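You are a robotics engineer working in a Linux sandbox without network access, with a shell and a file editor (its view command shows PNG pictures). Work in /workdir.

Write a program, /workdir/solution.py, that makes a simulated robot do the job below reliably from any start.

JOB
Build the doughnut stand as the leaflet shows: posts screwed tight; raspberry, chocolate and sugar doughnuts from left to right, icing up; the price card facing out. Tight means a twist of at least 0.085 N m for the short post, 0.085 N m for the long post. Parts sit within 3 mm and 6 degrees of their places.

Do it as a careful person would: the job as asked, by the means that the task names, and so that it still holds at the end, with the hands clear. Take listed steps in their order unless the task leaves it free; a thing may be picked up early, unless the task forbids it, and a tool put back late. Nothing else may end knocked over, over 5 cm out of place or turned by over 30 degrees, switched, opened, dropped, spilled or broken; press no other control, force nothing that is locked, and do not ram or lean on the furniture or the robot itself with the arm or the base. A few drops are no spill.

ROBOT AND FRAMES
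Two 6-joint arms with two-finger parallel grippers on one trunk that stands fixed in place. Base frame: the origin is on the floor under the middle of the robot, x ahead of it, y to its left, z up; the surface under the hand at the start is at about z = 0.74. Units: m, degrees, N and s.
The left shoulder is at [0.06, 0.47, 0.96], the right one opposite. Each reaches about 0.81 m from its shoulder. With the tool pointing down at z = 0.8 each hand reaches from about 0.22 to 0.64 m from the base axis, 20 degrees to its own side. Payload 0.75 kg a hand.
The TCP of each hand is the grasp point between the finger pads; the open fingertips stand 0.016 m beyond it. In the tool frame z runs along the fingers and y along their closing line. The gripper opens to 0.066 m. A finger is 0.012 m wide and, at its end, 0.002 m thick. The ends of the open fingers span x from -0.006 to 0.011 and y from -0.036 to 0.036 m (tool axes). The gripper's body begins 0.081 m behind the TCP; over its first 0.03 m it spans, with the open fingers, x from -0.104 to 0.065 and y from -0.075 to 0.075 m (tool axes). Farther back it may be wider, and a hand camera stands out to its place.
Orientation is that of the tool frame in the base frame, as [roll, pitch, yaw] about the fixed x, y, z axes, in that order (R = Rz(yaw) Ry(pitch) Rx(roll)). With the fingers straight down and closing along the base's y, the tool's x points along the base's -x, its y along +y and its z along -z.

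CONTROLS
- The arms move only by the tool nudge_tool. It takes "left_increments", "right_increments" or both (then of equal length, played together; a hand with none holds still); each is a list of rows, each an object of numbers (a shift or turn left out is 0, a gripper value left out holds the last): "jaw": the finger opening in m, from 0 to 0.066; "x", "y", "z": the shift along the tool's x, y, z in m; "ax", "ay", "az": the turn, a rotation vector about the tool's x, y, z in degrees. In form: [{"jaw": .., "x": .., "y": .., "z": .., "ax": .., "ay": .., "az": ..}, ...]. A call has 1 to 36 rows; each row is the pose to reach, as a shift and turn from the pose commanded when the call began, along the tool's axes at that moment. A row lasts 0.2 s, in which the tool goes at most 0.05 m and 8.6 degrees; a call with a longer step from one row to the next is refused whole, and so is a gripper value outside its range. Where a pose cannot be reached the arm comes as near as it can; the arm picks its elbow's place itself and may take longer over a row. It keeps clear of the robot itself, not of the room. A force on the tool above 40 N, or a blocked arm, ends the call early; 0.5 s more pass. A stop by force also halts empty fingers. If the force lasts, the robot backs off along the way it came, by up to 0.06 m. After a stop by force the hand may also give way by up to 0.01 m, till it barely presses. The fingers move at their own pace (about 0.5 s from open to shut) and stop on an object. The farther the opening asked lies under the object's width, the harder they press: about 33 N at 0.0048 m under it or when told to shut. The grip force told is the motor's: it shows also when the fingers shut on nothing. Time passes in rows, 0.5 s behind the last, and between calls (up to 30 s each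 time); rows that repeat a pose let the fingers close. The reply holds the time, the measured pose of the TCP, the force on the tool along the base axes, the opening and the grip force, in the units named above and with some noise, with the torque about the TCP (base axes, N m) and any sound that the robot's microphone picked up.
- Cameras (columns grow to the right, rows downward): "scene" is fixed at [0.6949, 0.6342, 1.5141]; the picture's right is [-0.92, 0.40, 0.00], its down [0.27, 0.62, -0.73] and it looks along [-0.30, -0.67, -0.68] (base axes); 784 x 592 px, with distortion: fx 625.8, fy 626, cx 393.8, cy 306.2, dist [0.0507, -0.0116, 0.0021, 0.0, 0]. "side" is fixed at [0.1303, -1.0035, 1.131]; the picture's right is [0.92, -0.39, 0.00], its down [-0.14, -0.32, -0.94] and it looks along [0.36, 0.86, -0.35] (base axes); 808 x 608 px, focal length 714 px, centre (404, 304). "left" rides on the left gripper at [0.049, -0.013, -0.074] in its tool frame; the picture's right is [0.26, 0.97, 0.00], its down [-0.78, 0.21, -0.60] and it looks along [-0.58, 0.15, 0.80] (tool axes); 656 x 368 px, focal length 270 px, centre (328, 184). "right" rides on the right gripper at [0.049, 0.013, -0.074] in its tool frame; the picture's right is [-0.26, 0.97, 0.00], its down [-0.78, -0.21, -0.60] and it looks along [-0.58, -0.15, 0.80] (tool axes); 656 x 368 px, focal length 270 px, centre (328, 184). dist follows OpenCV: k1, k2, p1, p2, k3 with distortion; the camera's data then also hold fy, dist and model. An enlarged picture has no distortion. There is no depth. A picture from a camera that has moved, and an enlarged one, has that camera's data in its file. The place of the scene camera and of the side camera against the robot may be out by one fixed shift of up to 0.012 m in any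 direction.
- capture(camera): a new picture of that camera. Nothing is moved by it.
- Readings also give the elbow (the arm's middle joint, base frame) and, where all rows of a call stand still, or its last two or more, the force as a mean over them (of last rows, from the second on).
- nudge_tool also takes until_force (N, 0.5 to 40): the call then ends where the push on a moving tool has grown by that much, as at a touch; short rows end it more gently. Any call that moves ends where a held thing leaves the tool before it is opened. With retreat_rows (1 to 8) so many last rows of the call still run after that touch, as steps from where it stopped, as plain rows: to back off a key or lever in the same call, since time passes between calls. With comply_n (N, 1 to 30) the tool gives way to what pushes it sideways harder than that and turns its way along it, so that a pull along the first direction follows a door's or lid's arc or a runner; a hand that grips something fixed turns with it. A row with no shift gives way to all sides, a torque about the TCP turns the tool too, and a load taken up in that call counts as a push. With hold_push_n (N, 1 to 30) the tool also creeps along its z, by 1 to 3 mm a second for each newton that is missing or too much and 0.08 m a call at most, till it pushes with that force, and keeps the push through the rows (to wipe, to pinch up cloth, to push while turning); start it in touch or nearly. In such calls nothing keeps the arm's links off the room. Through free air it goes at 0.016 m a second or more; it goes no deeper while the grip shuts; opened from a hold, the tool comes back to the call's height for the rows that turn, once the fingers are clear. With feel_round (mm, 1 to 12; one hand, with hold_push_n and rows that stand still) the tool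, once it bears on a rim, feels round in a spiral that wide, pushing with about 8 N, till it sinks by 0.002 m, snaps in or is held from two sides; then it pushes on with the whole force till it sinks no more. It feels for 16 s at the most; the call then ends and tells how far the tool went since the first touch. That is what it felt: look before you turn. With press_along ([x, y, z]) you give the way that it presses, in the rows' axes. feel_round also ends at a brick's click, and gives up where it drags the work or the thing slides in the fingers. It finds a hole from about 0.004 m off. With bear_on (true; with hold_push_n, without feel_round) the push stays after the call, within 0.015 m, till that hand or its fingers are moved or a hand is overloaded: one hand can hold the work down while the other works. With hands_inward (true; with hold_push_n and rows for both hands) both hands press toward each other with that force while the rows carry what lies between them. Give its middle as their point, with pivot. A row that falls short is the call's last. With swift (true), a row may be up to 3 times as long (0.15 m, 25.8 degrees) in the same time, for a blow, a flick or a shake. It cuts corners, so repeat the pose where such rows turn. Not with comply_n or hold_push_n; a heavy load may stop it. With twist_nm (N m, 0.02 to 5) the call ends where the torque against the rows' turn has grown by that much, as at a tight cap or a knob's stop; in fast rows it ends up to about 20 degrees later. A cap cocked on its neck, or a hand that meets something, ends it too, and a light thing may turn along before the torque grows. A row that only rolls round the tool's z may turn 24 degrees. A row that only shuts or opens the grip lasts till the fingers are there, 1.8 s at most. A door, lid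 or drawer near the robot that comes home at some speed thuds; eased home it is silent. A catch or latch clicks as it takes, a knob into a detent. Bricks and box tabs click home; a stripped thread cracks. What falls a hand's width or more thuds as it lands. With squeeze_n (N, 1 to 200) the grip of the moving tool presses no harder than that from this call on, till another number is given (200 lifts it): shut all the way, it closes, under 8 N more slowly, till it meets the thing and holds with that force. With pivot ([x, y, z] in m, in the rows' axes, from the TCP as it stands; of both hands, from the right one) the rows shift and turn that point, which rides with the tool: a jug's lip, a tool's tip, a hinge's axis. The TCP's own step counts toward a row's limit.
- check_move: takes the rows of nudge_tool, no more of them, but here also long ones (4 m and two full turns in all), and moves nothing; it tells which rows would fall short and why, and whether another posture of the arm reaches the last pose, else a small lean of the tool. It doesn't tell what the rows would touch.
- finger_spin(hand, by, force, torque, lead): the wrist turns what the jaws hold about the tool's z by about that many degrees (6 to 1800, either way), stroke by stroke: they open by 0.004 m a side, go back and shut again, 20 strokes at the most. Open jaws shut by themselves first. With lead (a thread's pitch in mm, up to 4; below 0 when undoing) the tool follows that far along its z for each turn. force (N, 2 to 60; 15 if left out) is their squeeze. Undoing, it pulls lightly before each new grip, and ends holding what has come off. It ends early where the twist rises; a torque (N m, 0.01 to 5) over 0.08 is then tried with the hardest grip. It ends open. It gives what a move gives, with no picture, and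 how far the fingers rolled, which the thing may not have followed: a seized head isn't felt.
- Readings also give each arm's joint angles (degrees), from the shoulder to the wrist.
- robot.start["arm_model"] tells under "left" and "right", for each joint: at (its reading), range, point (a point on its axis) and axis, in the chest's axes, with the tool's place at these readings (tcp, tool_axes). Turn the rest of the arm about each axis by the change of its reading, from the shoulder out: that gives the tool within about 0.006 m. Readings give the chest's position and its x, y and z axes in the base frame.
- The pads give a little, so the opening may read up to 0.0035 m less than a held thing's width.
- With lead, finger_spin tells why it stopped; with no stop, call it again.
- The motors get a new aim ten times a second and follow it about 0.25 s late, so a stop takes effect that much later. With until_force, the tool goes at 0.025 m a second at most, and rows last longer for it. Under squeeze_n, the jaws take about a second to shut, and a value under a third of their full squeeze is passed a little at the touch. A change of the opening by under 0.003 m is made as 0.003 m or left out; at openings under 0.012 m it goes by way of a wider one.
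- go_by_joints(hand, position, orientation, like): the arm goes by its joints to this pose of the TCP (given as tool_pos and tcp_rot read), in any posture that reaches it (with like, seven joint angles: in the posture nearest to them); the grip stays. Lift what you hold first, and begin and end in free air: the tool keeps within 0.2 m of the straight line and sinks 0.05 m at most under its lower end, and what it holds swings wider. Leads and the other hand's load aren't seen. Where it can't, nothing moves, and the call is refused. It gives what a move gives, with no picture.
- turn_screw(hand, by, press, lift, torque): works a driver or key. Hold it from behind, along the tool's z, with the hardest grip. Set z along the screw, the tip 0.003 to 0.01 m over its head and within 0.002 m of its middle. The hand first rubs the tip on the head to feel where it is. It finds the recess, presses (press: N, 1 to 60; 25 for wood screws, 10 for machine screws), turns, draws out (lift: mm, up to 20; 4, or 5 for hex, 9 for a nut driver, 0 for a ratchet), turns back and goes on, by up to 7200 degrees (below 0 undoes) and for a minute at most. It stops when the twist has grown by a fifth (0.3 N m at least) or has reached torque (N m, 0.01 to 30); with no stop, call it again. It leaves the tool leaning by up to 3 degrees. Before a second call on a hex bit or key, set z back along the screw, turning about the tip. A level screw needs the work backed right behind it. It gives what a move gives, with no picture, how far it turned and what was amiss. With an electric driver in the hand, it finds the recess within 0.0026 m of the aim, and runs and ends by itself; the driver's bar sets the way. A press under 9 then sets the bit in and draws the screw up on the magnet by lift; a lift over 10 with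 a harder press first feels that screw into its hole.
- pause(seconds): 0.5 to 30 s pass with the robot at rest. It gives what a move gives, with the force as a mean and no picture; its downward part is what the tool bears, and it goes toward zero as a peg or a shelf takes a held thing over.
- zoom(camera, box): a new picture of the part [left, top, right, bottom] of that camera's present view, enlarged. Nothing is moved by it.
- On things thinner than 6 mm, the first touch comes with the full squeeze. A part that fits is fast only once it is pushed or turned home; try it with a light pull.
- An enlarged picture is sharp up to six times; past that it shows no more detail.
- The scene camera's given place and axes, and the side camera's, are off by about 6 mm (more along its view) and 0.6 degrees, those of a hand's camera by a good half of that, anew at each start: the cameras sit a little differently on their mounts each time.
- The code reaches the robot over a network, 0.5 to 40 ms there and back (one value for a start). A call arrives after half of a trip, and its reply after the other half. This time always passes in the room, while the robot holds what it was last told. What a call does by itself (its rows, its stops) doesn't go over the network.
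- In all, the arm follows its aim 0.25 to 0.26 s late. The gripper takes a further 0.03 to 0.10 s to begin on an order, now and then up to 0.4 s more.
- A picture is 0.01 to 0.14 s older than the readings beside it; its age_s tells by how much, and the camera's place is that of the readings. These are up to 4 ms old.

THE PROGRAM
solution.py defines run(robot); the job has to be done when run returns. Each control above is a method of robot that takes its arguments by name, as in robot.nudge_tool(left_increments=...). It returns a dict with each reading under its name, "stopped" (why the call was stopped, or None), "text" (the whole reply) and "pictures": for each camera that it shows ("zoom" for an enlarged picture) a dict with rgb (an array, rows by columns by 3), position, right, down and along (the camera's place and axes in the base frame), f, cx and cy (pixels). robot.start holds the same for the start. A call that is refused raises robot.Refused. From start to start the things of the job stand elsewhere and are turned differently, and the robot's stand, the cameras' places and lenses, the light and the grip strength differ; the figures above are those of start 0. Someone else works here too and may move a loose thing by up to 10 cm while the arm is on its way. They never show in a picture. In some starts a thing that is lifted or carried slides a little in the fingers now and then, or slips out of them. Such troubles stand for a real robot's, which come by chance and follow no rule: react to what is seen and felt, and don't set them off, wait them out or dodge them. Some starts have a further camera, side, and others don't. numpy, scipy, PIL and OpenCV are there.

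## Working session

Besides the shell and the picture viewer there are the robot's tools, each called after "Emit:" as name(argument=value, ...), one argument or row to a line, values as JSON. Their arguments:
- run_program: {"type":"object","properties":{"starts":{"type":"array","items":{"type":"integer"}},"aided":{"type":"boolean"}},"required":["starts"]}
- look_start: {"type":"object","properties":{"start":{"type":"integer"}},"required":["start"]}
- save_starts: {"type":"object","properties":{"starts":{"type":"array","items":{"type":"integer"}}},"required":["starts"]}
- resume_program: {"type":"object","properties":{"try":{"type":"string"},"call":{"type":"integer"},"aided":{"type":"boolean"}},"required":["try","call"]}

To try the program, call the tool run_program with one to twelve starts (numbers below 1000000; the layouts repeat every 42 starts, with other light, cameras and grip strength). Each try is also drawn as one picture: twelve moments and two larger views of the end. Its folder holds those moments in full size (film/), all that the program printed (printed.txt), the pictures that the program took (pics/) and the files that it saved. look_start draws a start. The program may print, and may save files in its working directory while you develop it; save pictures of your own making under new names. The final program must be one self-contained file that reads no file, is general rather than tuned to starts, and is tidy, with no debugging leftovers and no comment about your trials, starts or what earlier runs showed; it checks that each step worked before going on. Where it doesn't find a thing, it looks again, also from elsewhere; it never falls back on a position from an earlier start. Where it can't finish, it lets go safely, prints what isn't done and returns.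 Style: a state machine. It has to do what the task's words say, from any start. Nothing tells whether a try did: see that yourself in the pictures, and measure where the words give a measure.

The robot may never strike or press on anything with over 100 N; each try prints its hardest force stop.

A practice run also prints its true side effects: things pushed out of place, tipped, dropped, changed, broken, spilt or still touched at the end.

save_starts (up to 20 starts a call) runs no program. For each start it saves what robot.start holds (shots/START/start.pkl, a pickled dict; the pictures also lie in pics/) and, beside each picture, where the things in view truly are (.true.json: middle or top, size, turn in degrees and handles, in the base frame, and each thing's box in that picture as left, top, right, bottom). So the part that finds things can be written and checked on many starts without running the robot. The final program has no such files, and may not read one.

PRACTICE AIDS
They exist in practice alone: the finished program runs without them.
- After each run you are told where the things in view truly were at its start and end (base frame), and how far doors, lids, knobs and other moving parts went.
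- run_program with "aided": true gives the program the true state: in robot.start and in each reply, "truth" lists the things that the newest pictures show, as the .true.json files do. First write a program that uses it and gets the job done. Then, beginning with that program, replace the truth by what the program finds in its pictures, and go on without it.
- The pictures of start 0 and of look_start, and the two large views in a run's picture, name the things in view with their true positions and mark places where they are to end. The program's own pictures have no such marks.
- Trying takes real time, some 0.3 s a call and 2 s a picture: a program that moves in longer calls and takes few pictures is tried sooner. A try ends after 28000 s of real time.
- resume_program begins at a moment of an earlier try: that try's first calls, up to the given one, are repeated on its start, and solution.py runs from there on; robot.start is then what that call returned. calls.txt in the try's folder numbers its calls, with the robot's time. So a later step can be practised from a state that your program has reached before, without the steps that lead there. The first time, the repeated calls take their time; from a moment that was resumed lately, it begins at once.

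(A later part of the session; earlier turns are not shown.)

```bash
cd /workdir && cat src/50_stand.py src/55_calib.py src/58_things.py
```

```text
# ---------------------------------------------------------------- the marble base, and calibration on it
EDGE_ROUNDING = 0.0006
SLAB_SHAPE = block(np.r_[-SLAB[:2] / 2, -SLAB[2]] + EDGE_ROUNDING, np.r_[SLAB[:2] / 2, 0.0] - EDGE_ROUNDING)
VEIN_CELL = 0.0005
VEIN_GRID = np.stack(np.meshgrid(np.arange(-0.145, 0.145, VEIN_CELL), np.arange(-0.075, 0.075, VEIN_CELL), [0.0],
                                 indexing="ij"), -1)[:, :, 0]


def rate_slab(view):
    return view.white, view.ground


def vein_image(view, camera):
    """The marble's top as seen from above: its veins, and where it is in plain sight."""
    pixels = view.project(VEIN_GRID, camera)
    grey = np.log(view.sample(view.rgb.mean(2, dtype=np.float32), pixels) + 20.0)
    clear = (view.sample(view.white * view.open, pixels) > 0.5).astype(np.uint8)
    clear = cv2.morphologyEx(clear, cv2.MORPH_CLOSE, np.ones((5, 5), np.uint8)) > 0
    clear &= np.all(np.abs(VEIN_GRID[..., :2]) < SLAB[:2] / 2 - 0.003, axis=-1)
    for stud in STUDS:
        slant = (stud - camera[:3, 3])[:2] * STUD_HEIGHT / max(camera[2, 3] - STUD_HEIGHT, 0.02)
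        clear &= flat_distance(VEIN_GRID, stud[:2] + slant / 2) > np.linalg.norm(slant) / 2 + 0.005
    weight = clear.astype(np.float32)
    level = cv2.GaussianBlur(grey * weight, (0, 0), 8) / (cv2.GaussianBlur(weight, (0, 0), 8) + 1e-4)
    return (cv2.GaussianBlur(grey, (0, 0), 1) - level) * weight, weight


def match_veins(view, camera, veins, reach):
    """Points of the marble and their pixels, by matching patches of its veins."""
    image, weight = (np.pad(layer, reach) for layer in vein_image(view, camera))
    half, points, seen = 16, [], []
    for i in range(half + 20, veins.shape[0] - half - 20, half):
        for j in range(half + 20, veins.shape[1] - half - 20, half):
            patch = veins[i - half:i + half + 1, j - half:j + half + 1]
            window = np.s_[i - half:i + half + 1 + 2 * reach, j - half:j + half + 1 + 2 * reach]
            if np.isnan(patch).any() or patch.std() < 0.02 or weight[window].sum() < 0.95 * patch.size:
                continue
            match = cv2.matchTemplate(image[window], patch, cv2.TM_CCOEFF_NORMED)
            a, b = np.unravel_index(match.argmax(), match.shape)
            if match[a, b] < 0.75 or not (0 < a < 2 * reach and 0 < b < 2 * reach):
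                continue
            near = match[a - 1:a + 2, b - 1:b + 2]
            mixed = (near[2, 2] + near[0, 0] - near[0, 2] - near[2, 0]) / 4
            curve = [[near[0, 1] - 2 * near[1, 1] + near[2, 1], mixed], [mixed, near[1, 0] - 2 * near[1, 1] + near[1, 2]]]
            if np.linalg.eigvalsh(curve)[1] > -0.004:
                continue
            fine = np.linalg.solve(curve, [(near[0, 1] - near[2, 1]) / 2, (near[1, 0] - near[1, 2]) / 2])
            points.append(VEIN_GRID[i, j])
            seen.append(VEIN_GRID[i, j] + np.r_[np.array([a, b]) - reach + np.clip(fine, -1, 1), 0.0] * VEIN_CELL)
    return np.array(points), view.project(np.reshape(seen, (-1, 3)), camera)


def fit_veins(view, guess, veins, spread, reaches=(16, 4)):
    """The slab's pose that makes its veins fit the view, and the number of patches that agree."""
    spread, state, camera, agreeing = np.asarray(spread, float), np.zeros(6), view.pose, 0
    for reach in reaches:
        points, pixels = match_veins(view, inverse(guess @ from_twist(state * spread)) @ camera, veins, reach)
        if len(points) < 6:
            return guess, 0

        def residuals(x, noise):
            placed = apply(guess @ from_twist(x * spread), points)
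            scaled = (view.project(placed, camera) - pixels).ravel() / noise
            return np.r_[np.sign(scaled) * np.sqrt(np.log1p(scaled ** 2)), x]

        fine = 0.3 * view.focal / 270
        for noise in (0.5 * reach * fine, fine):
            fit = least_squares(residuals, state, args=(noise,), method="lm", max_nfev=150)
            state = fit.x
        agreeing = int(np.sum(np.abs(fit.fun[:-6]).reshape(-1, 2).max(1) < 1.5))
    return guess @ from_twist(state * spread), agreeing


def fingertip_edges(views):
    """Points along the two fingertips, and the pixels and normals of their edges in the views."""
    sample = views[0]
    brightest = np.max([view.smooth.mean(2) for view in views], axis=0)
    mount = sample.arm.mount()
    points, hits, normals = [], [], []
    for side in (-1, 1):
        tips = np.array([[x, side * WIDE_OPEN / 2, FINGERTIP[2]] for x in np.linspace(-0.001, 0.004, 5)])
        pixels = sample.project(tips, mount)
        along = (pixels[-1] - pixels[0]) / np.linalg.norm(pixels[-1] - pixels[0])
        normal = np.array([along[1], -along[0]]) * side
        steps = np.arange(-30, 30.1, 0.5)
        profile = sample.sample(brightest, pixels[:, None] + steps[None, :, None] * normal).mean(0)
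        rise = np.gradient(profile)
        top = int(np.clip(rise.argmax(), 3, len(steps) - 4))
        edge = np.average(steps[top - 3:top + 4], weights=np.maximum(rise[top - 3:top + 4], 1e-6))
        points.append(tips[2])
        hits.append(pixels[2] + edge * normal)
        normals.append(normal)
    return np.array(points), np.array(hits), np.array(normals)


ERROR_SPREAD = np.array([1.0, 1.0, 1.0, 3.0, 3.0, 3.0, 0.1, 0.15, 0.3, 0.004, 0.004, 0.006, 0.4, 0.4, 0.4])
SIGHTING_NOISE = np.array([0.00025, 0.00025, 0.0005, 0.12, 0.12, 0.06])


def calibrate(arms, sightings, stands, tips):
    """Fits the arms' errors and the slab's poses to the sightings (view, camera on the slab, pose number)."""
    def unpack(x):
        errors = {arm: x[15 * k:15 * k + 15] * ERROR_SPREAD for k, arm in enumerate(arms)}
        moves = x[15 * len(arms):].reshape(-1, 3) * (0.05, 0.05, 10.0)
        return errors, [stand @ pose((dx, dy, 0.0), rot_z(turn)) for stand, (dx, dy, turn) in zip(stands, moves)]

    def residuals(x):
        errors, slabs = unpack(x)
        parts = [x]
        for view, camera, number in sightings:
            miss = to_twist(inverse(slabs[number]) @ view.pose_with(errors[view.arm]) @ inverse(camera))
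            scaled = miss / SIGHTING_NOISE
            parts.append(scaled / (1 + scaled @ scaled / 40) ** 0.25)
        for view, (points, hits, normals) in tips:
            placed = view.project(points, view.arm.mount(errors[view.arm]))
            parts.append(np.sum((placed - hits) * normals, axis=1) / 0.7)
        return np.concatenate(parts)

    start = np.r_[np.concatenate([arm.errors / ERROR_SPREAD for arm in arms]), np.zeros(3 * len(stands))]
    fit = least_squares(residuals, start, method="lm", max_nfev=40 * len(start))
    errors, slabs = unpack(fit.x)
    for arm in arms:
        arm.errors = errors[arm]
    return slabs, np.sqrt(np.mean(fit.fun[len(start):] ** 2))


def calibration_poses(arm, stand, obstacles, count, seed):
    """Views of the slab that tell most about the arm's errors, in a short order."""
    random, points, choices = np.random.default_rng(seed), hand_points(WIDE_OPEN), []
    bearing, corners = heading(stand[:3, 3] - arm.shoulder), apply(stand, SLAB_SHAPE)
    for _ in range(6000):
        rotation = (tool_rotation(bearing + random.uniform(-70, 70), random.uniform(-15, 50))
                    @ rot_z(random.uniform(-160, 160)))
        tool = tool_seeing(arm, stand[:3, 3], random.uniform(0.21, 0.36), rotation, random.uniform(70, 130))
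        camera = tool @ arm.mount()
        q = arm.joints_for(tool)
        if q is None or q[4] < 20 or q[2] < 30:
            continue
        sight = camera[:3, 3] - stand[:3, 3]
        local = apply(inverse(camera), corners)
        if (lean(sight / np.linalg.norm(sight)) < 50 and np.min(local[:, 1] / local[:, 2]) > -0.80
                and clearance(apply(tool, points), obstacles) > 0.03):
            choices.append(q)
        if len(choices) == 200:
            break
    slopes = []
    for q in choices:
        back = inverse(arm.tool_at(q) @ arm.mount()) @ stand
        moves = [inverse(stand) @ arm.tool_at(q, errors) @ arm.mount(errors) @ back
                 for errors in arm.errors + 0.1 * np.diag(ERROR_SPREAD)]
        own = np.array([to_twist(move) for move in moves]).T / 0.1
        slopes.append(np.hstack([own, np.diag((0.01, 0.01, 0, 0, 0, 2.0))[:, [0, 1, 5]]]) / SIGHTING_NOISE[:, None])
    known, chosen = np.eye(18), []
    while len(chosen) < min(count, len(choices)):
        gains = [np.linalg.slogdet(known + slope.T @ slope)[1] * (k not in chosen) for k, slope in enumerate(slopes)]
        chosen.append(int(np.argmax(gains)))
        known += slopes[chosen[-1]].T @ slopes[chosen[-1]]
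    left, order = [choices[k] for k in chosen], [arm.q]
    while left:
        order.append(left.pop(int(np.argmin([np.abs(q - order[-1]).max() for q in left]))))
    return order[1:]


class Stand:
    """The marble base: where it is, what its veins look like, and the sightings that calibrate the arms."""

    def __init__(self, arms):
        self.arms, self.poses, self.veins = arms, [], None
        self.sightings, self.tips, self.pose = [], {}, None

    def place(self, local):
        return apply(self.pose, local)

    def locate(self, view, guess):
        """The slab's pose as this view alone shows it, or None."""
        for attempt in range(2):
            start = spot_slab(Atlas([view]))[0] if attempt else guess
            if start is None:
                return None
            found, support = fit_shape([view], SLAB_SHAPE, start, (0.03, 0.03, 0.02, 5, 5, 8), rate_slab,
                                       (0.035, 0.015, 0.006, 0.003, 0.002), count=200)
            if self.veins is None and support > 0.75 and abs(wrap(heading(found[:, 0]) - heading(guess[:, 0]))) < 30:
                return found
            if self.veins is not None and support > 0.4:
                found, agreeing = fit_veins(view, found, self.veins, (0.01, 0.01, 0.01, 3, 3, 3), (8, 3))
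                if agreeing >= 25:
                    return found
        return None

    def learn_veins(self, views, cameras):
        """Merges the views into one picture of the veins; returns the cameras, now placed by it."""
        for _ in range(2):
            images = [vein_image(view, camera) for view, camera in zip(views, cameras)]
            weight = sum(weight for _, weight in images)
            veins = sum(image for image, _ in images) / np.maximum(weight, 1)
            self.veins = np.where(weight > 0, veins, np.nan).astype(np.float32)
            cameras = [inverse(fit_veins(view, view.pose @ inverse(camera), self.veins, (0.01, 0.01, 0.01, 3, 3, 3),
                                         (5,))[0]) @ view.pose for view, camera in zip(views, cameras)]
        return cameras

    def calibrate_on(self, views, guess, moved=True):
        """Adds views of the slab where it now lies, and fits the arms and its pose anew."""
        seen = [(view, self.locate(view, guess)) for view in views]
        cameras = [inverse(found) @ view.pose for view, found in seen if found is not None]
        views = [view for view, found in seen if found is not None]
        if len(views) < 0.6 * len(seen):
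            raise Setback("the base does not show where it was expected")
        if self.veins is None:
            cameras = self.learn_veins(views, cameras)
        arm = views[0].arm
        if arm not in self.tips:
            self.tips[arm] = (views[0], fingertip_edges(views))
        poses = self.poses + [guess] * moved
        sightings = self.sightings + [(view, camera, len(poses) - 1) for view, camera in zip(views, cameras)]
        poses, misfit = calibrate(list(self.tips), sightings, poses, self.tips.values())
        self.sightings, self.poses, self.pose = sightings, poses, poses[-1]
        return misfit


# ---------------------------------------------------------------- the loose parts
def post_shape(length):
    """The wooden part of a post, above its brass ferrule."""
    dome = [(POST_RADIUS * np.cos(a), length + POST_RADIUS * (np.sin(a) - 1)) for a in np.radians([0, 20, 40, 60, 80])]
    return lathe([(POST_RADIUS, FERRULE)] + dome, 32)


def rate_disc(view):
    return 1 - np.maximum(view.ground, ramp(view.light, 0.8, 1.1)), 1 - view.dark


def rate_ring(view):
    backdrop = np.maximum(view.ground, view.white)
    return 1 - view.ground, np.maximum(backdrop, view.dark)


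def rate_post(view):
    return view.warm * (1 - view.brass) * ramp(view.light, 0.25, 0.4), np.ones_like(view.warm)


def rate_card(view):
    body = ramp(view.light, 0.95, 0.75) * (1 - view.ground) * ramp(view.red - view.blue, 0.25, 0.15)
    width = int(view.focal / 40) | 1
    return cv2.morphologyEx(body, cv2.MORPH_CLOSE, np.ones((width, width), np.uint8)), 1 - body


def rate_rack(view):
    return view.warm, view.ground


# A disc's wall mirrors the ground, so that only its top face has an outline to go by.
DISC_SHAPE = lathe([(DISC_RADIUS, DISC_HEIGHT - 0.0008), (DISC_RADIUS - 0.0008, DISC_HEIGHT)])
RING_SHAPE = lathe([(RING_RADIUS + 0.0095 * (np.cos(a) - 1), RING_HEIGHT / 2 * (1 + np.sin(a)))
                    for a in np.radians(np.arange(-90, 91, 15))])
CARD_SHAPE = block(np.r_[-CARD[:2] / 2, 0.0], np.r_[CARD[:2] / 2, CARD[2]])
RACK_SHAPE = block(np.r_[-RACK[:2] / 2, 0.002], np.r_[RACK[:2] / 2, RACK[2]])
# For each kind of part: its shape, its rating, its radius and height, its width in the grip, the squeeze it takes.
KINDS = {"disc": (DISC_SHAPE, rate_disc, DISC_RADIUS, DISC_HEIGHT, (0.053, 0.061), 200),
         "card": (CARD_SHAPE, rate_card, CARD[1] / 2, CARD[2], (0.001, 0.005), 200)}
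KINDS.update({name: (RING_SHAPE, rate_ring, RING_RADIUS, RING_HEIGHT, (0.044, 0.060), 3.5) for name in FLAVOURS})
KINDS.update({name: (post_shape(length), rate_post, POST_RADIUS, length, (0.011, 0.016), 200)
              for name, length in POST_LENGTHS.items()})


class Thing:
    """A part, with its origin in the middle of its foot."""

    def __init__(self, kind, frame):
        self.kind, self.pose = kind, frame
        self.shape, self.rate, self.radius, self.height, self.grip_range, self.squeeze = KINDS[kind]

    @property
    def place(self):
        return self.pose[:3, 3]

    @property
    def is_round(self):
        return self.kind == "disc" or self.kind in FLAVOURS

    def obstacle(self):
        half = (CARD[0] / 2 if self.kind == "card" else 0.0, 0.0)
        return prism(self.place, self.place[2] + self.height, half, self.radius, heading(self.pose[:3, 0]))

    def hull_points(self):
        """A few points all over the part, in its own frame."""
        if self.kind == "card":
            return block(CARD_SHAPE.min(0), CARD_SHAPE.max(0), 0.02)
        return lathe([(self.radius, z) for z in np.linspace(0, self.height, int(self.height / 0.02) + 2)], 10)

    def fit(self, views, guess, spread, reaches, **options):
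        return fit_shape(views, self.shape, guess, spread, self.rate, reaches, **options)
```

```bash
cd /workdir && cat src/60_bench.py; ls dev; cat dev/build.py dev/hook.py dev/common.py dev/show.py
```

```text
# ---------------------------------------------------------------- what is known of the table
SURVEY_SPOTS = ((0.33, 0.55), (0.50, 0.58), (0.66, 0.52), (0.68, 0.28), (0.50, 0.32), (0.33, 0.28),
                (0.33, 0.02), (0.50, 0.04), (0.66, 0.02))
BLANKET = prism((0.5, 0.0), 0.875, (2.0, 2.0))              # covers all that stands on the table, but the leaflet
FAR_SIDE = prism((1.11, 0.0), 1.05, (0.5, 1.0), slope=0.3)  # covers the leaflet, wherever it stands


def box_on_table(frame, size):
    return prism(frame[:3, 3], TABLE + size[2], size[:2] / 2, yaw=heading(frame[:3, 0]))


def footprint_gap(places, obstacle):
    """The level distance from places to an obstacle's foot."""
    points = np.concatenate([places[..., :2], np.full(places.shape[:-1] + (1,), TABLE - 1.0)], -1)
    return clearance(points[..., None, :], [np.r_[obstacle[:8], 0.0]])


class Bench:
    """The table with all that is on it, and how far the stand is built."""

    def __init__(self, arms):
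        self.stand, self.things = Stand(arms), []
        self.rack = self.holder = self.leaflet = self.tray = self.margins = None
        self.racked = None                          # the kind of post in each of the rack's holes
        self.card_in_holder = True
        self.built = [[], [], []]                   # the kinds of the parts on each stud, from the bottom up
        self.tight = [False, False, False]
        self.card_in_slot = False

    def stack_top(self, stud):
        """The height at which the next doughnut comes to lie on this stud."""
        return MARBLE + DISC_HEIGHT + RING_HEIGHT * sum(kind in FLAVOURS for kind in self.built[stud])

    def fixtures(self):
        behind = apply(self.leaflet, (0.1, 0.0, 0.0))
        leaflet = prism(behind, TABLE + LEAFLET[1], (0.1, LEAFLET[0] / 2), yaw=heading(self.leaflet[:3, 0]),
                        slope=LEAFLET_LEAN)
        return [leaflet, box_on_table(self.rack, RACK), box_on_table(self.holder, HOLDER + 0.008 * UP), self.tray]

    def stand_obstacles(self, but_stud=None):
        yaw = heading(self.stand.pose[:3, 0])
        parts = [prism(self.stand.pose[:3, 3], MARBLE, SLAB[:2] / 2, yaw=yaw),
                 prism(self.stand.place(SLOT), MARBLE + (SLOT_FLOOR + CARD[2] if self.card_in_slot else BRASS[2]),
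                       BRASS[:2] / 2, yaw=yaw)]
        for stud, kinds in enumerate(self.built):
            place = self.stand.place(STUDS[stud])
            if stud != but_stud:
                height = DISC_HEIGHT + POST_LENGTHS[POSTS[stud]] + 0.002 if len(kinds) > 1 else STUD_HEIGHT
                parts.append(prism(place, MARBLE + height, radius=POST_RADIUS if len(kinds) > 1 else 0.003))
            if kinds:
                parts.append(prism(place, self.stack_top(stud), radius=RING_RADIUS))
        return parts

    def obstacles(self, but=None, but_stud=None):
        return (self.fixtures() + self.stand_obstacles(but_stud)
                + [thing.obstacle() for thing in self.things if thing is not but])

    def floor_at(self, place):
        """The height of what a round part rests on here; half way at the tray's edge."""
        if footprint_gap(np.asarray(place), self.stand_obstacles()[0]) < 0:
            return MARBLE
        return TABLE + (TRAY - TABLE) * ramp(footprint_gap(np.asarray(place), self.tray), 0.024, -0.004)

    def loose(self, kind):
        return [thing for thing in self.things if thing.kind == kind]

    def read(self, atlas):
        """Finds the fixtures and the loose parts anew."""
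        if self.tray is None:
            self.leaflet, self.margins, self.tray = spot_leaflet(atlas), table_margins(atlas), spot_tray(atlas)
        self.tray = spot_tray(atlas)
        slab = self.stand_obstacles()[0]
        allowed = (self.margins > 0) & (footprint_gap(MAP, slab) > 0.01) & (apply(inverse(self.leaflet), np.dstack(
            [MAP, np.zeros(MAP.shape[:2])]))[..., 0] < 0.2)
        self.read_rack(atlas, allowed)
        allowed &= footprint_gap(MAP, box_on_table(self.rack, RACK)) > 0.012
        sightings = spot_round_things(atlas, allowed)
        self.read_holder(atlas, allowed, [place for _, place, score in sightings if score > 0.8])
        holder = box_on_table(self.holder, HOLDER)
        self.things = [Thing(kind, pose(np.r_[place, self.floor_at(place)])) for kind, place, _ in sightings
                       if footprint_gap(place, holder) > 0.012]
        self.things += [Thing(kind, self.rack @ pose((x, 0.0, RACK_FLOOR)))
                        for kind, x in zip(self.racked, RACK_HOLES) if kind]
        if self.card_in_holder:
            self.things.append(Thing("card", self.holder @ pose((0.0, 0.0, HOLDER_FLOOR))))

    def read_rack(self, atlas, allowed):
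        guess, score = spot_block(atlas, RACK, atlas.layer("warm", TABLE + RACK[2]), allowed)
        if score < 0.55:
            raise Setback("the rack of posts is not in sight")
        if self.rack is not None and guess[:3, 0] @ self.rack[:3, 0] < 0:
            guess = guess @ pose(rotation=rot_z(180))
        self.rack = fit_shape(atlas.nearest(guess[:3, 3], 6), RACK_SHAPE, guess, (0.01, 0.01, 0.0002, 0.01, 0.01, 4),
                              rate_rack, (0.012, 0.005, 0.003))[0]
        if self.racked is None:
            above = RACK_FLOOR + np.mean(list(POST_LENGTHS.values()))
            tallest = np.argmin([atlas.seen_through(apply(self.rack, (x, 0.0, above))) for x in RACK_HOLES])
            self.racked = ["long post" if hole == tallest else "short post" for hole in range(3)]

    def read_holder(self, atlas, allowed, taken):
        for place in taken:
            allowed = allowed & (flat_distance(MAP, place) > 0.045)
        height = TABLE + HOLDER[2]
        wood = np.maximum(atlas.layer("warm", height), 0.8 * (1 - atlas.layer("ground", height)))
        self.holder, score = spot_block(atlas, HOLDER, wood, allowed)
        if score < 0.55:
            raise Setback("the card's holder is not in sight")


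an1.py
an2.py
an3.py
an4.py
an5.py
an6.py
an7.py
benches.pkl
build.py
common.py
e1.py
e2.py
e3.py
hook.py
kin.py
l1.py
mont.py
ref0.pkl
reg1.pkl
show.py
t1.py
t10.py
t11.py
t12.py
t13.py
t2.py
t3.py
t4.py
t5.py
t6.py
t7.py
t8.py
t9.py
tile.py
truth.pkl
vis0.py
x0.py
x1.py
x2.py
x3.py
x4.py
x5.py
x6.py
x7.py
import sys;sys.path.insert(0,'/workdir/dev')
from common import source
s=source()
if len(sys.argv)>1:
    s+=open('/workdir/dev/hook.py').read()+''.join(open(f'/workdir/dev/{a}.py').read() for a in sys.argv[1:])
else: s=s.rstrip()+'\n'
compile(s,'solution.py','exec');open('/workdir/solution.py','w').write(s);print(len(s.splitlines()),'lines')


# ================= dev hook
import pickle, time, traceback
np.set_printoptions(precision=2, suppress=True, linewidth=200)
LOG = []


class Logged:
    def __init__(self, robot):
        self._r, self.start, self.Refused, self.t, self.n, self.pics = robot, robot.start, robot.Refused, 0.0, 0, 0
        self.truth = robot.start.get("truth")

    def __getattr__(self, name):
        def call(**kw):
            reply = getattr(self._r, name)(**kw)
            self.n += 1
            self.t = reply.get("t", self.t)
            slim = {k: v for k, v in reply.items() if k not in ("pictures", "truth")}
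            if reply.get("truth"):
                self.truth = reply["truth"]
            LOG.append(dict(kind="call", n=self.n, name=name, kw=kw, reply=slim, truth=reply.get("truth")))
            return reply
        return call


_view_init = View.__init__
TAG = [""]


def _logged_view(self, picture, arm=None):
    tint = arm.table_tint if arm else None
    _view_init(self, picture, arm)
    meta = {k: v for k, v in picture.items() if k != "rgb"}
    self.index = sum(e["kind"] == "view" for e in LOG)
    LOG.append(dict(kind="view", index=self.index, meta=meta, png=cv2.imencode(".png", self.rgb[..., ::-1])[1].tobytes(), tag=TAG[0], tint=tint,
                    hand=arm and arm.hand, q=arm and arm.q.copy(), opening=arm and arm.opening, errors=arm and arm.errors.copy()))


View.__init__ = _logged_view


def note(**kw):
    LOG.append(dict(kind="note", **kw))


def dev_main(body):
    def run(robot):
        r = Logged(robot)
        try:
            body(r)
        except Exception:
            print(traceback.format_exc(limit=-3))
        print("calls", r.n, "t", r.t, "views", sum(e["kind"] == "view" for e in LOG), "cpu", round(time.process_time()))
        pickle.dump(LOG, open("log.pkl", "wb"))
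    return run


import glob,pickle,sys,json,os
import numpy as np
np.set_printoptions(precision=2,suppress=True,linewidth=200)
def source(parts=None):
    return ''.join(open(f).read() for f in sorted(glob.glob('/workdir/src/*.py')) if parts is None or int(os.path.basename(f)[:2])<=parts)
def lib(g,parts=None):
    src=source(parts);open('/tmp/sol_lib.py','w').write(src);exec(compile(src,'/tmp/sol_lib.py','exec'),g)
class Stub:
    class Refused(Exception):pass
    def __init__(s,n):s.start=pickle.load(open(f'/workdir/shots/{n}/start.pkl','rb'))
TRUTH=pickle.load(open('/workdir/dev/truth.pkl','rb'))

import cv2
class Run:
    """A logged try: views rebuilt offline."""
    def __init__(s,path,g,own_errors=True):
        s.path=path if '/' in path else sorted(glob.glob(f'/workdir/runs/{path}*'))[-1]
        s.log=pickle.load(open(s.path+'/log.pkl','rb'));s.n=int(s.path.split('start')[-1]);s.g=g
        s.robot=Stub(s.n%42 if s.n%42<32 else 0)
        s.entries=[e for e in s.log if e['kind']=='view'];s.notes=[e for e in s.log if e['kind']=='note'];s.calls=[e for e in s.log if e['kind']=='call']
        s.arms={h:g['Arm'](s.robot,h) for h in('left','right')}
        for h,a in s.arms.items():
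            es=[e for e in s.entries if e['hand']==h]
            if es:a.errors=es[-1]['errors'].copy()
    def rgb(s,i):return cv2.imdecode(np.frombuffer(s.entries[i]['png'],np.uint8),1)[...,::-1].copy()
    def view(s,i,then=False):
        e=s.entries[i];a=s.arms[e['hand']] if e['hand'] else None
        if a:
            a.q=e['q'];a.opening=e['opening'];a.table_tint=e['tint']
            if then:a.errors=e['errors'].copy()
        v=s.g['View'](dict(e['meta'],rgb=s.rgb(i)),a);v.index=i;return v
    def tagged(s,tag):return [e['index'] for e in s.entries if e['tag']==tag]
def sheet(ims,out,cols=3,w=520,labels=None):
    res=[]
    for k,im in enumerate(ims):
        im=np.asarray(im)
        if im.ndim==2:im=np.dstack([np.clip(im*255 if im.dtype!=np.uint8 else im,0,255).astype(np.uint8)]*3)
        im=cv2.resize(im[...,::-1].copy(),(w,int(im.shape[0]*w/im.shape[1])),interpolation=cv2.INTER_AREA if im.shape[1]>w else cv2.INTER_CUBIC)
        cv2.putText(im,str(labels[k] if labels else k),(4,14),0,0.5,(0,255,255),1);res.append(im)
    rows=[]
    for i in range(0,len(res),cols):
        r=res[i:i+cols];h=max(x.shape[0] for x in r)
        rows.append(np.hstack([np.pad(x,((0,h-x.shape[0]),(0,0),(0,0))) for x in r]+[np.zeros((h,w,3),np.uint8)]*(cols-len(r))))
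    cv2.imwrite('/workdir/out/'+out,np.vstack(rows))
# show.py run cols width idx|a-b|tag ...
from common import *
lib(globals())
r=Run(sys.argv[1],globals());idx=[]
for a in sys.argv[4:]:
    if a[0].isdigit():
        p=a.split('-');idx+=list(range(int(p[0]),int(p[-1])+1))
    else:idx+=r.tagged(a)
idx=[i for i in idx if i<len(r.entries)]
sheet([r.rgb(i) for i in idx],'a.png',int(sys.argv[2]),int(sys.argv[3]),[f"{i} {r.entries[i]['tag']}" for i in idx])
```

```bash
cd /workdir && cat dev/x0.py dev/x1.py dev/x2.py
```

```text
def park(arm, obs):
    travel(arm, arm.joints_for(pose(arm.shoulder * (1, 1, 0) + (0.20, -0.10 * arm.side, 1.05), tool_rotation(-20 * arm.side))), obs)


def viewpoint(arm, target, distance, tilts=(0, -10, 10, 20, 30, 40)):
    for tilt in tilts:
        q = arm.joints_for(tool_seeing(arm, target, distance, tool_rotation(heading(target - arm.shoulder), tilt)))
        if q is not None:
            return q


def prepare(robot, hands=("left", "right"), survey=True):
    arms = {h: Arm(robot, h) for h in ("left", "right")}
    L, R = arms["left"], arms["right"]
    obs = [prism((0.5, 0), 0.86, (2, 2)), prism((0.61 + 0.5, 0), 1.05, (0.5, 1), slope=0.3)]
    park(R, obs)
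    stand, B = Stand(arms), None
    for h in hands:
        a = arms[h]
        TAG[0] = "survey"
        views = []
        spots = [(0.36, 0.52), (0.58, 0.52), (0.58, 0.22), (0.36, 0.22), (0.58, -0.03), (0.36, -0.03)] if h == "left" else [(0.36, -0.52), (0.58, -0.52), (0.58, -0.25), (0.36, -0.25)]
        for x, y in (spots if survey else spots[-2:] if h == "left" else []):
            q = viewpoint(a, np.array([x, y, TABLE]), 0.38)
            travel(a, q, obs)
            views.append(a.look())
        if B is None:
            B, sc = max((spot_slab(v) for v in views[-3:]), key=lambda f: f[1])
            print("slab", B[:3, 3], heading(B[:3, 0]), sc)
        TAG[0] = "cal"
        views = []
        for q in calibration_poses(a, B, obs, 8, 0):
            travel(a, q, obs)
            views.append(a.look())
        print(h, "misfit", stand.calibrate_on(views, B, h == 'left'), a.errors[:9], a.errors[9:12] * 1e3, a.errors[12:], stand.pose[:2, 3] * 1e3, heading(stand.pose[:3, 0]))
        B = stand.pose
        note(what="stand", pose=stand.pose, veins=stand.veins, errors={k: v.errors for k, v in arms.items()})
        if len(hands) > 1:
            park(a, obs)
    return L, R, stand




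def body(robot):
    arms = {h: Arm(robot, h) for h in ("left", "right")}
    obs = [prism((0.5, 0), 0.86, (2, 2)), prism((0.61 + 0.5, 0), 1.05, (0.5, 1), slope=0.3)]
    park(arms["right"], obs)
    stand, B = Stand(arms), None
    for h, a in arms.items():
        TAG[0] = "survey"; views = []
        for x, y in ((0.33, 0.55), (0.50, 0.58), (0.66, 0.52), (0.68, 0.28), (0.50, 0.32), (0.33, 0.28), (0.33, 0.02), (0.50, 0.04), (0.66, 0.02)):
            travel(a, viewpoint(a, np.array([x, -y * a.side, TABLE]), 0.38, (-10, 0, 10, 20, 30, 40)), obs)
            views.append(a.look())
        if B is None:
            B, sc = max((spot_slab(v) for v in views[-5:]), key=lambda f: f[1])
        TAG[0] = "cal"; views = []
        for q in calibration_poses(a, B, obs, 8, 0):
            travel(a, q, obs); views.append(a.look())
        print(h, "misfit %.2f" % stand.calibrate_on(views, B, h == 'left'), len(stand.sightings), stand.pose[:2, 3] * 1e3, round(heading(stand.pose[:3, 0]), 1))
        B = stand.pose
        note(what="stand", pose=stand.pose, veins=stand.veins, errors={k: v.errors for k, v in arms.items()})
        park(a, obs)
    a.look(); arms["left"].look()


run = dev_main(body)
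DISC_SHAPE = lathe([(DISC_RADIUS, DISC_HEIGHT - 0.0008), (DISC_RADIUS - 0.0008, DISC_HEIGHT)])
def post_shape(L):
    return lathe([(POST_RADIUS, 0), (POST_RADIUS, L - 0.007)] + [(POST_RADIUS * np.cos(a), L - 0.007 + 0.007 * np.sin(a)) for a in np.radians([20, 40, 60, 80])], 32)
def rate_disc(v): return 1 - np.maximum(np.maximum(v.table, v.tray), ramp(v.light, .8, 1.1)), 1 - v.dark
def rate_card(v): return v.dark, 1 - v.dark
def rate_post(v): return v.warm, np.ones_like(v.warm)
def mm(T): return to_twist(T) * [1e3, 1e3, 1e3, 1, 1, 1]
def truth(robot, name): return [t for t in robot.start["truth"] if name in t["name"]]
def state(a, tag): print(tag, "tool", a.tool[:3, 3] * 1e3, "open %.4f" % a.opening, "F", a.reply[a.hand + "_force"], a.reply[a.hand + "_grip_force"], a.reply["stopped"], a.reply.get("sound", ""))
def spy(robot, P, w=0.08, cam="scene"):
    pic = robot.start["pictures"][cam]; X = np.array([pic["right"], pic["down"], pic["along"]]) @ (P - np.array(pic["position"]))
    u = X[:2] / X[2] * pic["f"] + [pic["cx"], pic["cy"]]; w = w / X[2] * pic["f"]
    try: View(robot.zoom(camera=cam, box=[u[0] - w * 1.33, u[1] - w, u[0] + w * 1.33, u[1] + w])["pictures"]["zoom"])
    except robot.Refused as e: print(e)
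def track(a, stand, v):
    P, k = fit_veins(v, stand.pose, stand.veins, (0.01, 0.01, 0.003, 0.01, 0.01, 3), (16, 4))
    print("track", k, mm(inverse(stand.pose) @ P))
    return P
def row_rotation(a, stand, P):
    yaw = heading(stand.pose[:3, 0]); b = heading(P - a.shoulder)
    return tool_rotation(min((yaw, yaw + 180), key=lambda y: abs(wrap(y - b))))


def probe(robot, L, E, offs=((0.8, 0), (0, 1.2), (-1.6, 0), (0, -2), (2.5, 0), (0, 3)), feel=(2.5, 1.5), depth=7):
    for off in offs:
        G = E @ pose((off[0] * 1e-3, off[1] * 1e-3, 0)); L.line(shifted(G, 0.008 * UP), 0.02); L.line(shifted(G, 0.002 * UP), 0.01); L.settle(shifted(G, 0.002 * UP), level=0.0005); out = []
        for h in np.linspace(0, depth * 1e-3, 5):
            L.line(shifted(G, -h * UP), 0.01, learn=False); out.append(mm(inverse(E) @ L.tool)[:3])
        print("probe", off, " ".join("(%.1f %.1f|%.1f)" % tuple(o) for o in out), L.reply["left_force"])
        L.line(shifted(L.tool, (E[2, 3] - L.tool[2, 3] + 0.005) * UP), 0.02, learn=False)
    G = E @ pose((feel[0] * 1e-3, feel[1] * 1e-3, 0)); L.settle(shifted(G, 0.002 * UP)); t = robot.t
    L.nudge([np.zeros(6)] * 5, hold_push_n=4, feel_round=4); L.command = None
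    print("feel", mm(inverse(E) @ L.tool)[:3], robot.t - t, {k: v for k, v in L.reply.items() if not k.startswith(("left", "right", "chest", "text", "pict", "truth"))}); L.look()
    L.line(shifted(L.tool, (E[2, 3] - L.tool[2, 3] + 0.005) * UP), 0.02, learn=False); L.settle(shifted(E, 0.002 * UP), level=0.0005)


def do_disc(robot, L, stand, centre, k, obs, test=False):
    TAG[0] = "disc"
    D = pose((*centre[:2], TABLE)); rot = tool_rotation(heading(D[:3, 3] - L.shoulder))
    L.grip(WIDE_OPEN)
    travel(L, L.joints_for(pose(D[:3, 3] + 0.075 * UP, rot)), obs)
    D2, s = fit_shape([L.look()], DISC_SHAPE, D, (0.02, 0.02, 0.0003, .1, .1, .01), rate_disc, (0.012, 0.004, 0.0015))
    print("disc", mm(inverse(D) @ D2), s); D = D2
    G = pose(D[:3, 3] + 0.018 * UP, rot)
    L.line(shifted(G, 0.03 * UP)); L.line(shifted(G, 0.008 * UP), 0.03); L.line(G, 0.01); print(L.settle(G), mm(inverse(G) @ L.tool))
    L.grip(0.0, 20, rows=6); state(L, "grip"); held = inverse(L.tool) @ D
    L.line(shifted(L.tool, 0.07 * UP))
    h2, s = fit_shape([L.look()], DISC_SHAPE, held, (0.004, 0.004, 0.003, 4, 4, .01), rate_disc, (0.004, 0.0015, 0.001), frame=lambda v: L.mount())
    print("held", held[:3, 3] * 1e3, h2[:3, 3] * 1e3, h2[:3, 2], s); held = h2
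    P = stand.place(STUDS[k]); rot = row_rotation(L, stand, P)
    goal = lambda P, h: pose(P + h * UP - rot @ held[:3, 3], rot)
    travel(L, L.joints_for(goal(P, 0.05)), obs)
    v = L.look(); P = apply(track(L, stand, v), STUDS[k])
    h2, s = fit_shape([v], DISC_SHAPE, held, (0.004, 0.004, 0.003, 4, 4, .01), rate_disc, (0.004, 0.0015, 0.001), frame=lambda v: L.mount())
    print("held", h2[:3, 3] * 1e3, h2[:3, 2], s); held = h2
    L.line(goal(P, 0.032)); L.line(goal(P, 0.023), 0.015); print(L.settle(goal(P, 0.023), level=0.0005), mm(inverse(goal(P, 0.023)) @ L.tool))
    if test: probe(robot, L, goal(P, STUD_HEIGHT))
    for h in (0.018, 0.013, 0.008, 0.003, 0.0005):
        L.line(goal(P, h), 0.01, learn=False); print(h, mm(inverse(goal(P, h)) @ L.tool)[:3], L.reply["left_force"])
    v = L.look(); track(L, stand, v)
    L.grip(WIDE_OPEN); L.line(shifted(L.tool, 0.06 * UP)); v = L.look(); B = track(L, stand, v)
    D = pose(apply(B, STUDS[k]))
    D2, s = fit_shape([v], DISC_SHAPE, D, (0.005, 0.005, 0.005, 3, 3, .01), rate_disc, (0.005, 0.002, 0.001)); print("seated", mm(inverse(D) @ D2), s)


def do_post(robot, L, stand, centre, length, k, obs, loose=False, torque=0.13, test=False):
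    TAG[0] = "post"
    S = post_shape(length)
    D = pose((*centre[:2], 0.748)); rot = tool_rotation(heading(D[:3, 3] - L.shoulder) + 30)
    L.grip(WIDE_OPEN)
    travel(L, L.joints_for(pose(D[:3, 3] + (length + 0.05) * UP + 0.05 * rot[:, 0], rot)), obs); v1 = L.look()
    travel(L, L.joints_for(pose(D[:3, 3] + (length + 0.04) * UP, rot)), obs); v2 = L.look()
    D2, s = fit_shape([v1, v2], S, D, (0.01, 0.01, 0.003, 3, 3, .01), rate_post, (0.006, 0.003, 0.0015), keep=lambda p: p[:, 2] > 0.03)
    print("post", mm(inverse(D) @ D2), s); D = D2
    G = pose(apply(D, (0, 0, length - 0.008)), rot)
    L.grip(0.04)
    L.line(shifted(G, 0.01 * UP), 0.03); L.line(G, 0.01); print(L.settle(G), mm(inverse(G) @ L.tool))
    L.grip(0.0, 20, rows=6); state(L, "grip"); held = inverse(L.tool) @ D
    L.line(shifted(L.tool, 0.035 * UP), 0.03); L.line(shifted(L.tool, 0.04 * UP))
    spy(robot, L.tool[:3, 3])
    P = stand.place(STUDS[k]); rot = row_rotation(L, stand, P)
    goal = lambda P, h: pose(P + h * UP - rot @ held[:3, 3], rot)
    travel(L, L.joints_for(goal(P, 0.05)), obs + [prism(centre, 0.95, radius=0.1)][:0])
    v = L.look(); P = apply(track(L, stand, v), STUDS[k])
    h2, s = fit_shape([v], S, held, (0.004, 0.004, 0.002, 4, 4, .01), rate_post, (0.004, 0.0015, 0.001), frame=lambda v: L.mount())
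    print("held", held[:3, 3] * 1e3, h2[:3, 3] * 1e3, h2[:3, 2], s); held = h2
    L.line(goal(P, 0.032)); L.line(goal(P, 0.023), 0.015); print(L.settle(goal(P, 0.023), level=0.0005), mm(inverse(goal(P, 0.023)) @ L.tool))
    L.look()
    if test: probe(robot, L, goal(P, STUD_HEIGHT), depth=6)
    for h in (0.017, 0.014, 0.012):
        L.line(goal(P, h), 0.01, learn=False); print(h, mm(inverse(goal(P, h)) @ L.tool)[:3], L.reply["left_force"])
    L.look(); spy(robot, P + 0.04 * UP)
    if loose:
        L.line(L.tool, 0.01, learn=False); T = L.tool
        L.grip(0.05); L.look(); L.line(shifted(T, 0.05 * UP)); v1 = L.look(); robot.pause(seconds=3)
        L.line(shifted(T, 0.05 * UP) @ pose(rotation=rot_z(80))); v2 = L.look()
        D = pose(P + 0.014 * UP)
        D2, s = fit_shape([v1, v2], S, D, (0.002, 0.002, 0.003, 8, 8, .01), rate_post, (0.01, 0.005, 0.003, 0.0015)); print("loose", mm(inverse(D) @ D2), s)
        L.line(shifted(T, 0.03 * UP)); L.line(T, 0.02); L.settle(T); L.grip(0.0, 15, rows=6)
    for i in range(5):
        r = robot.finger_spin(hand="left", by=720, lead=1.0, torque=torque, force=20); L.take_reading(r); L.command = None
        print({k: v for k, v in r.items() if not k.startswith(("left", "right", "chest", "text", "pict", "truth"))}); state(L, "spun"); print(mm(inverse(goal(P, 0.009)) @ L.tool))
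        L.look()
        if r["stopped"]: break
    spy(robot, P + 0.04 * UP)
    L.grip(WIDE_OPEN); L.line(shifted(L.tool, 0.06 * UP)); L.look()
```

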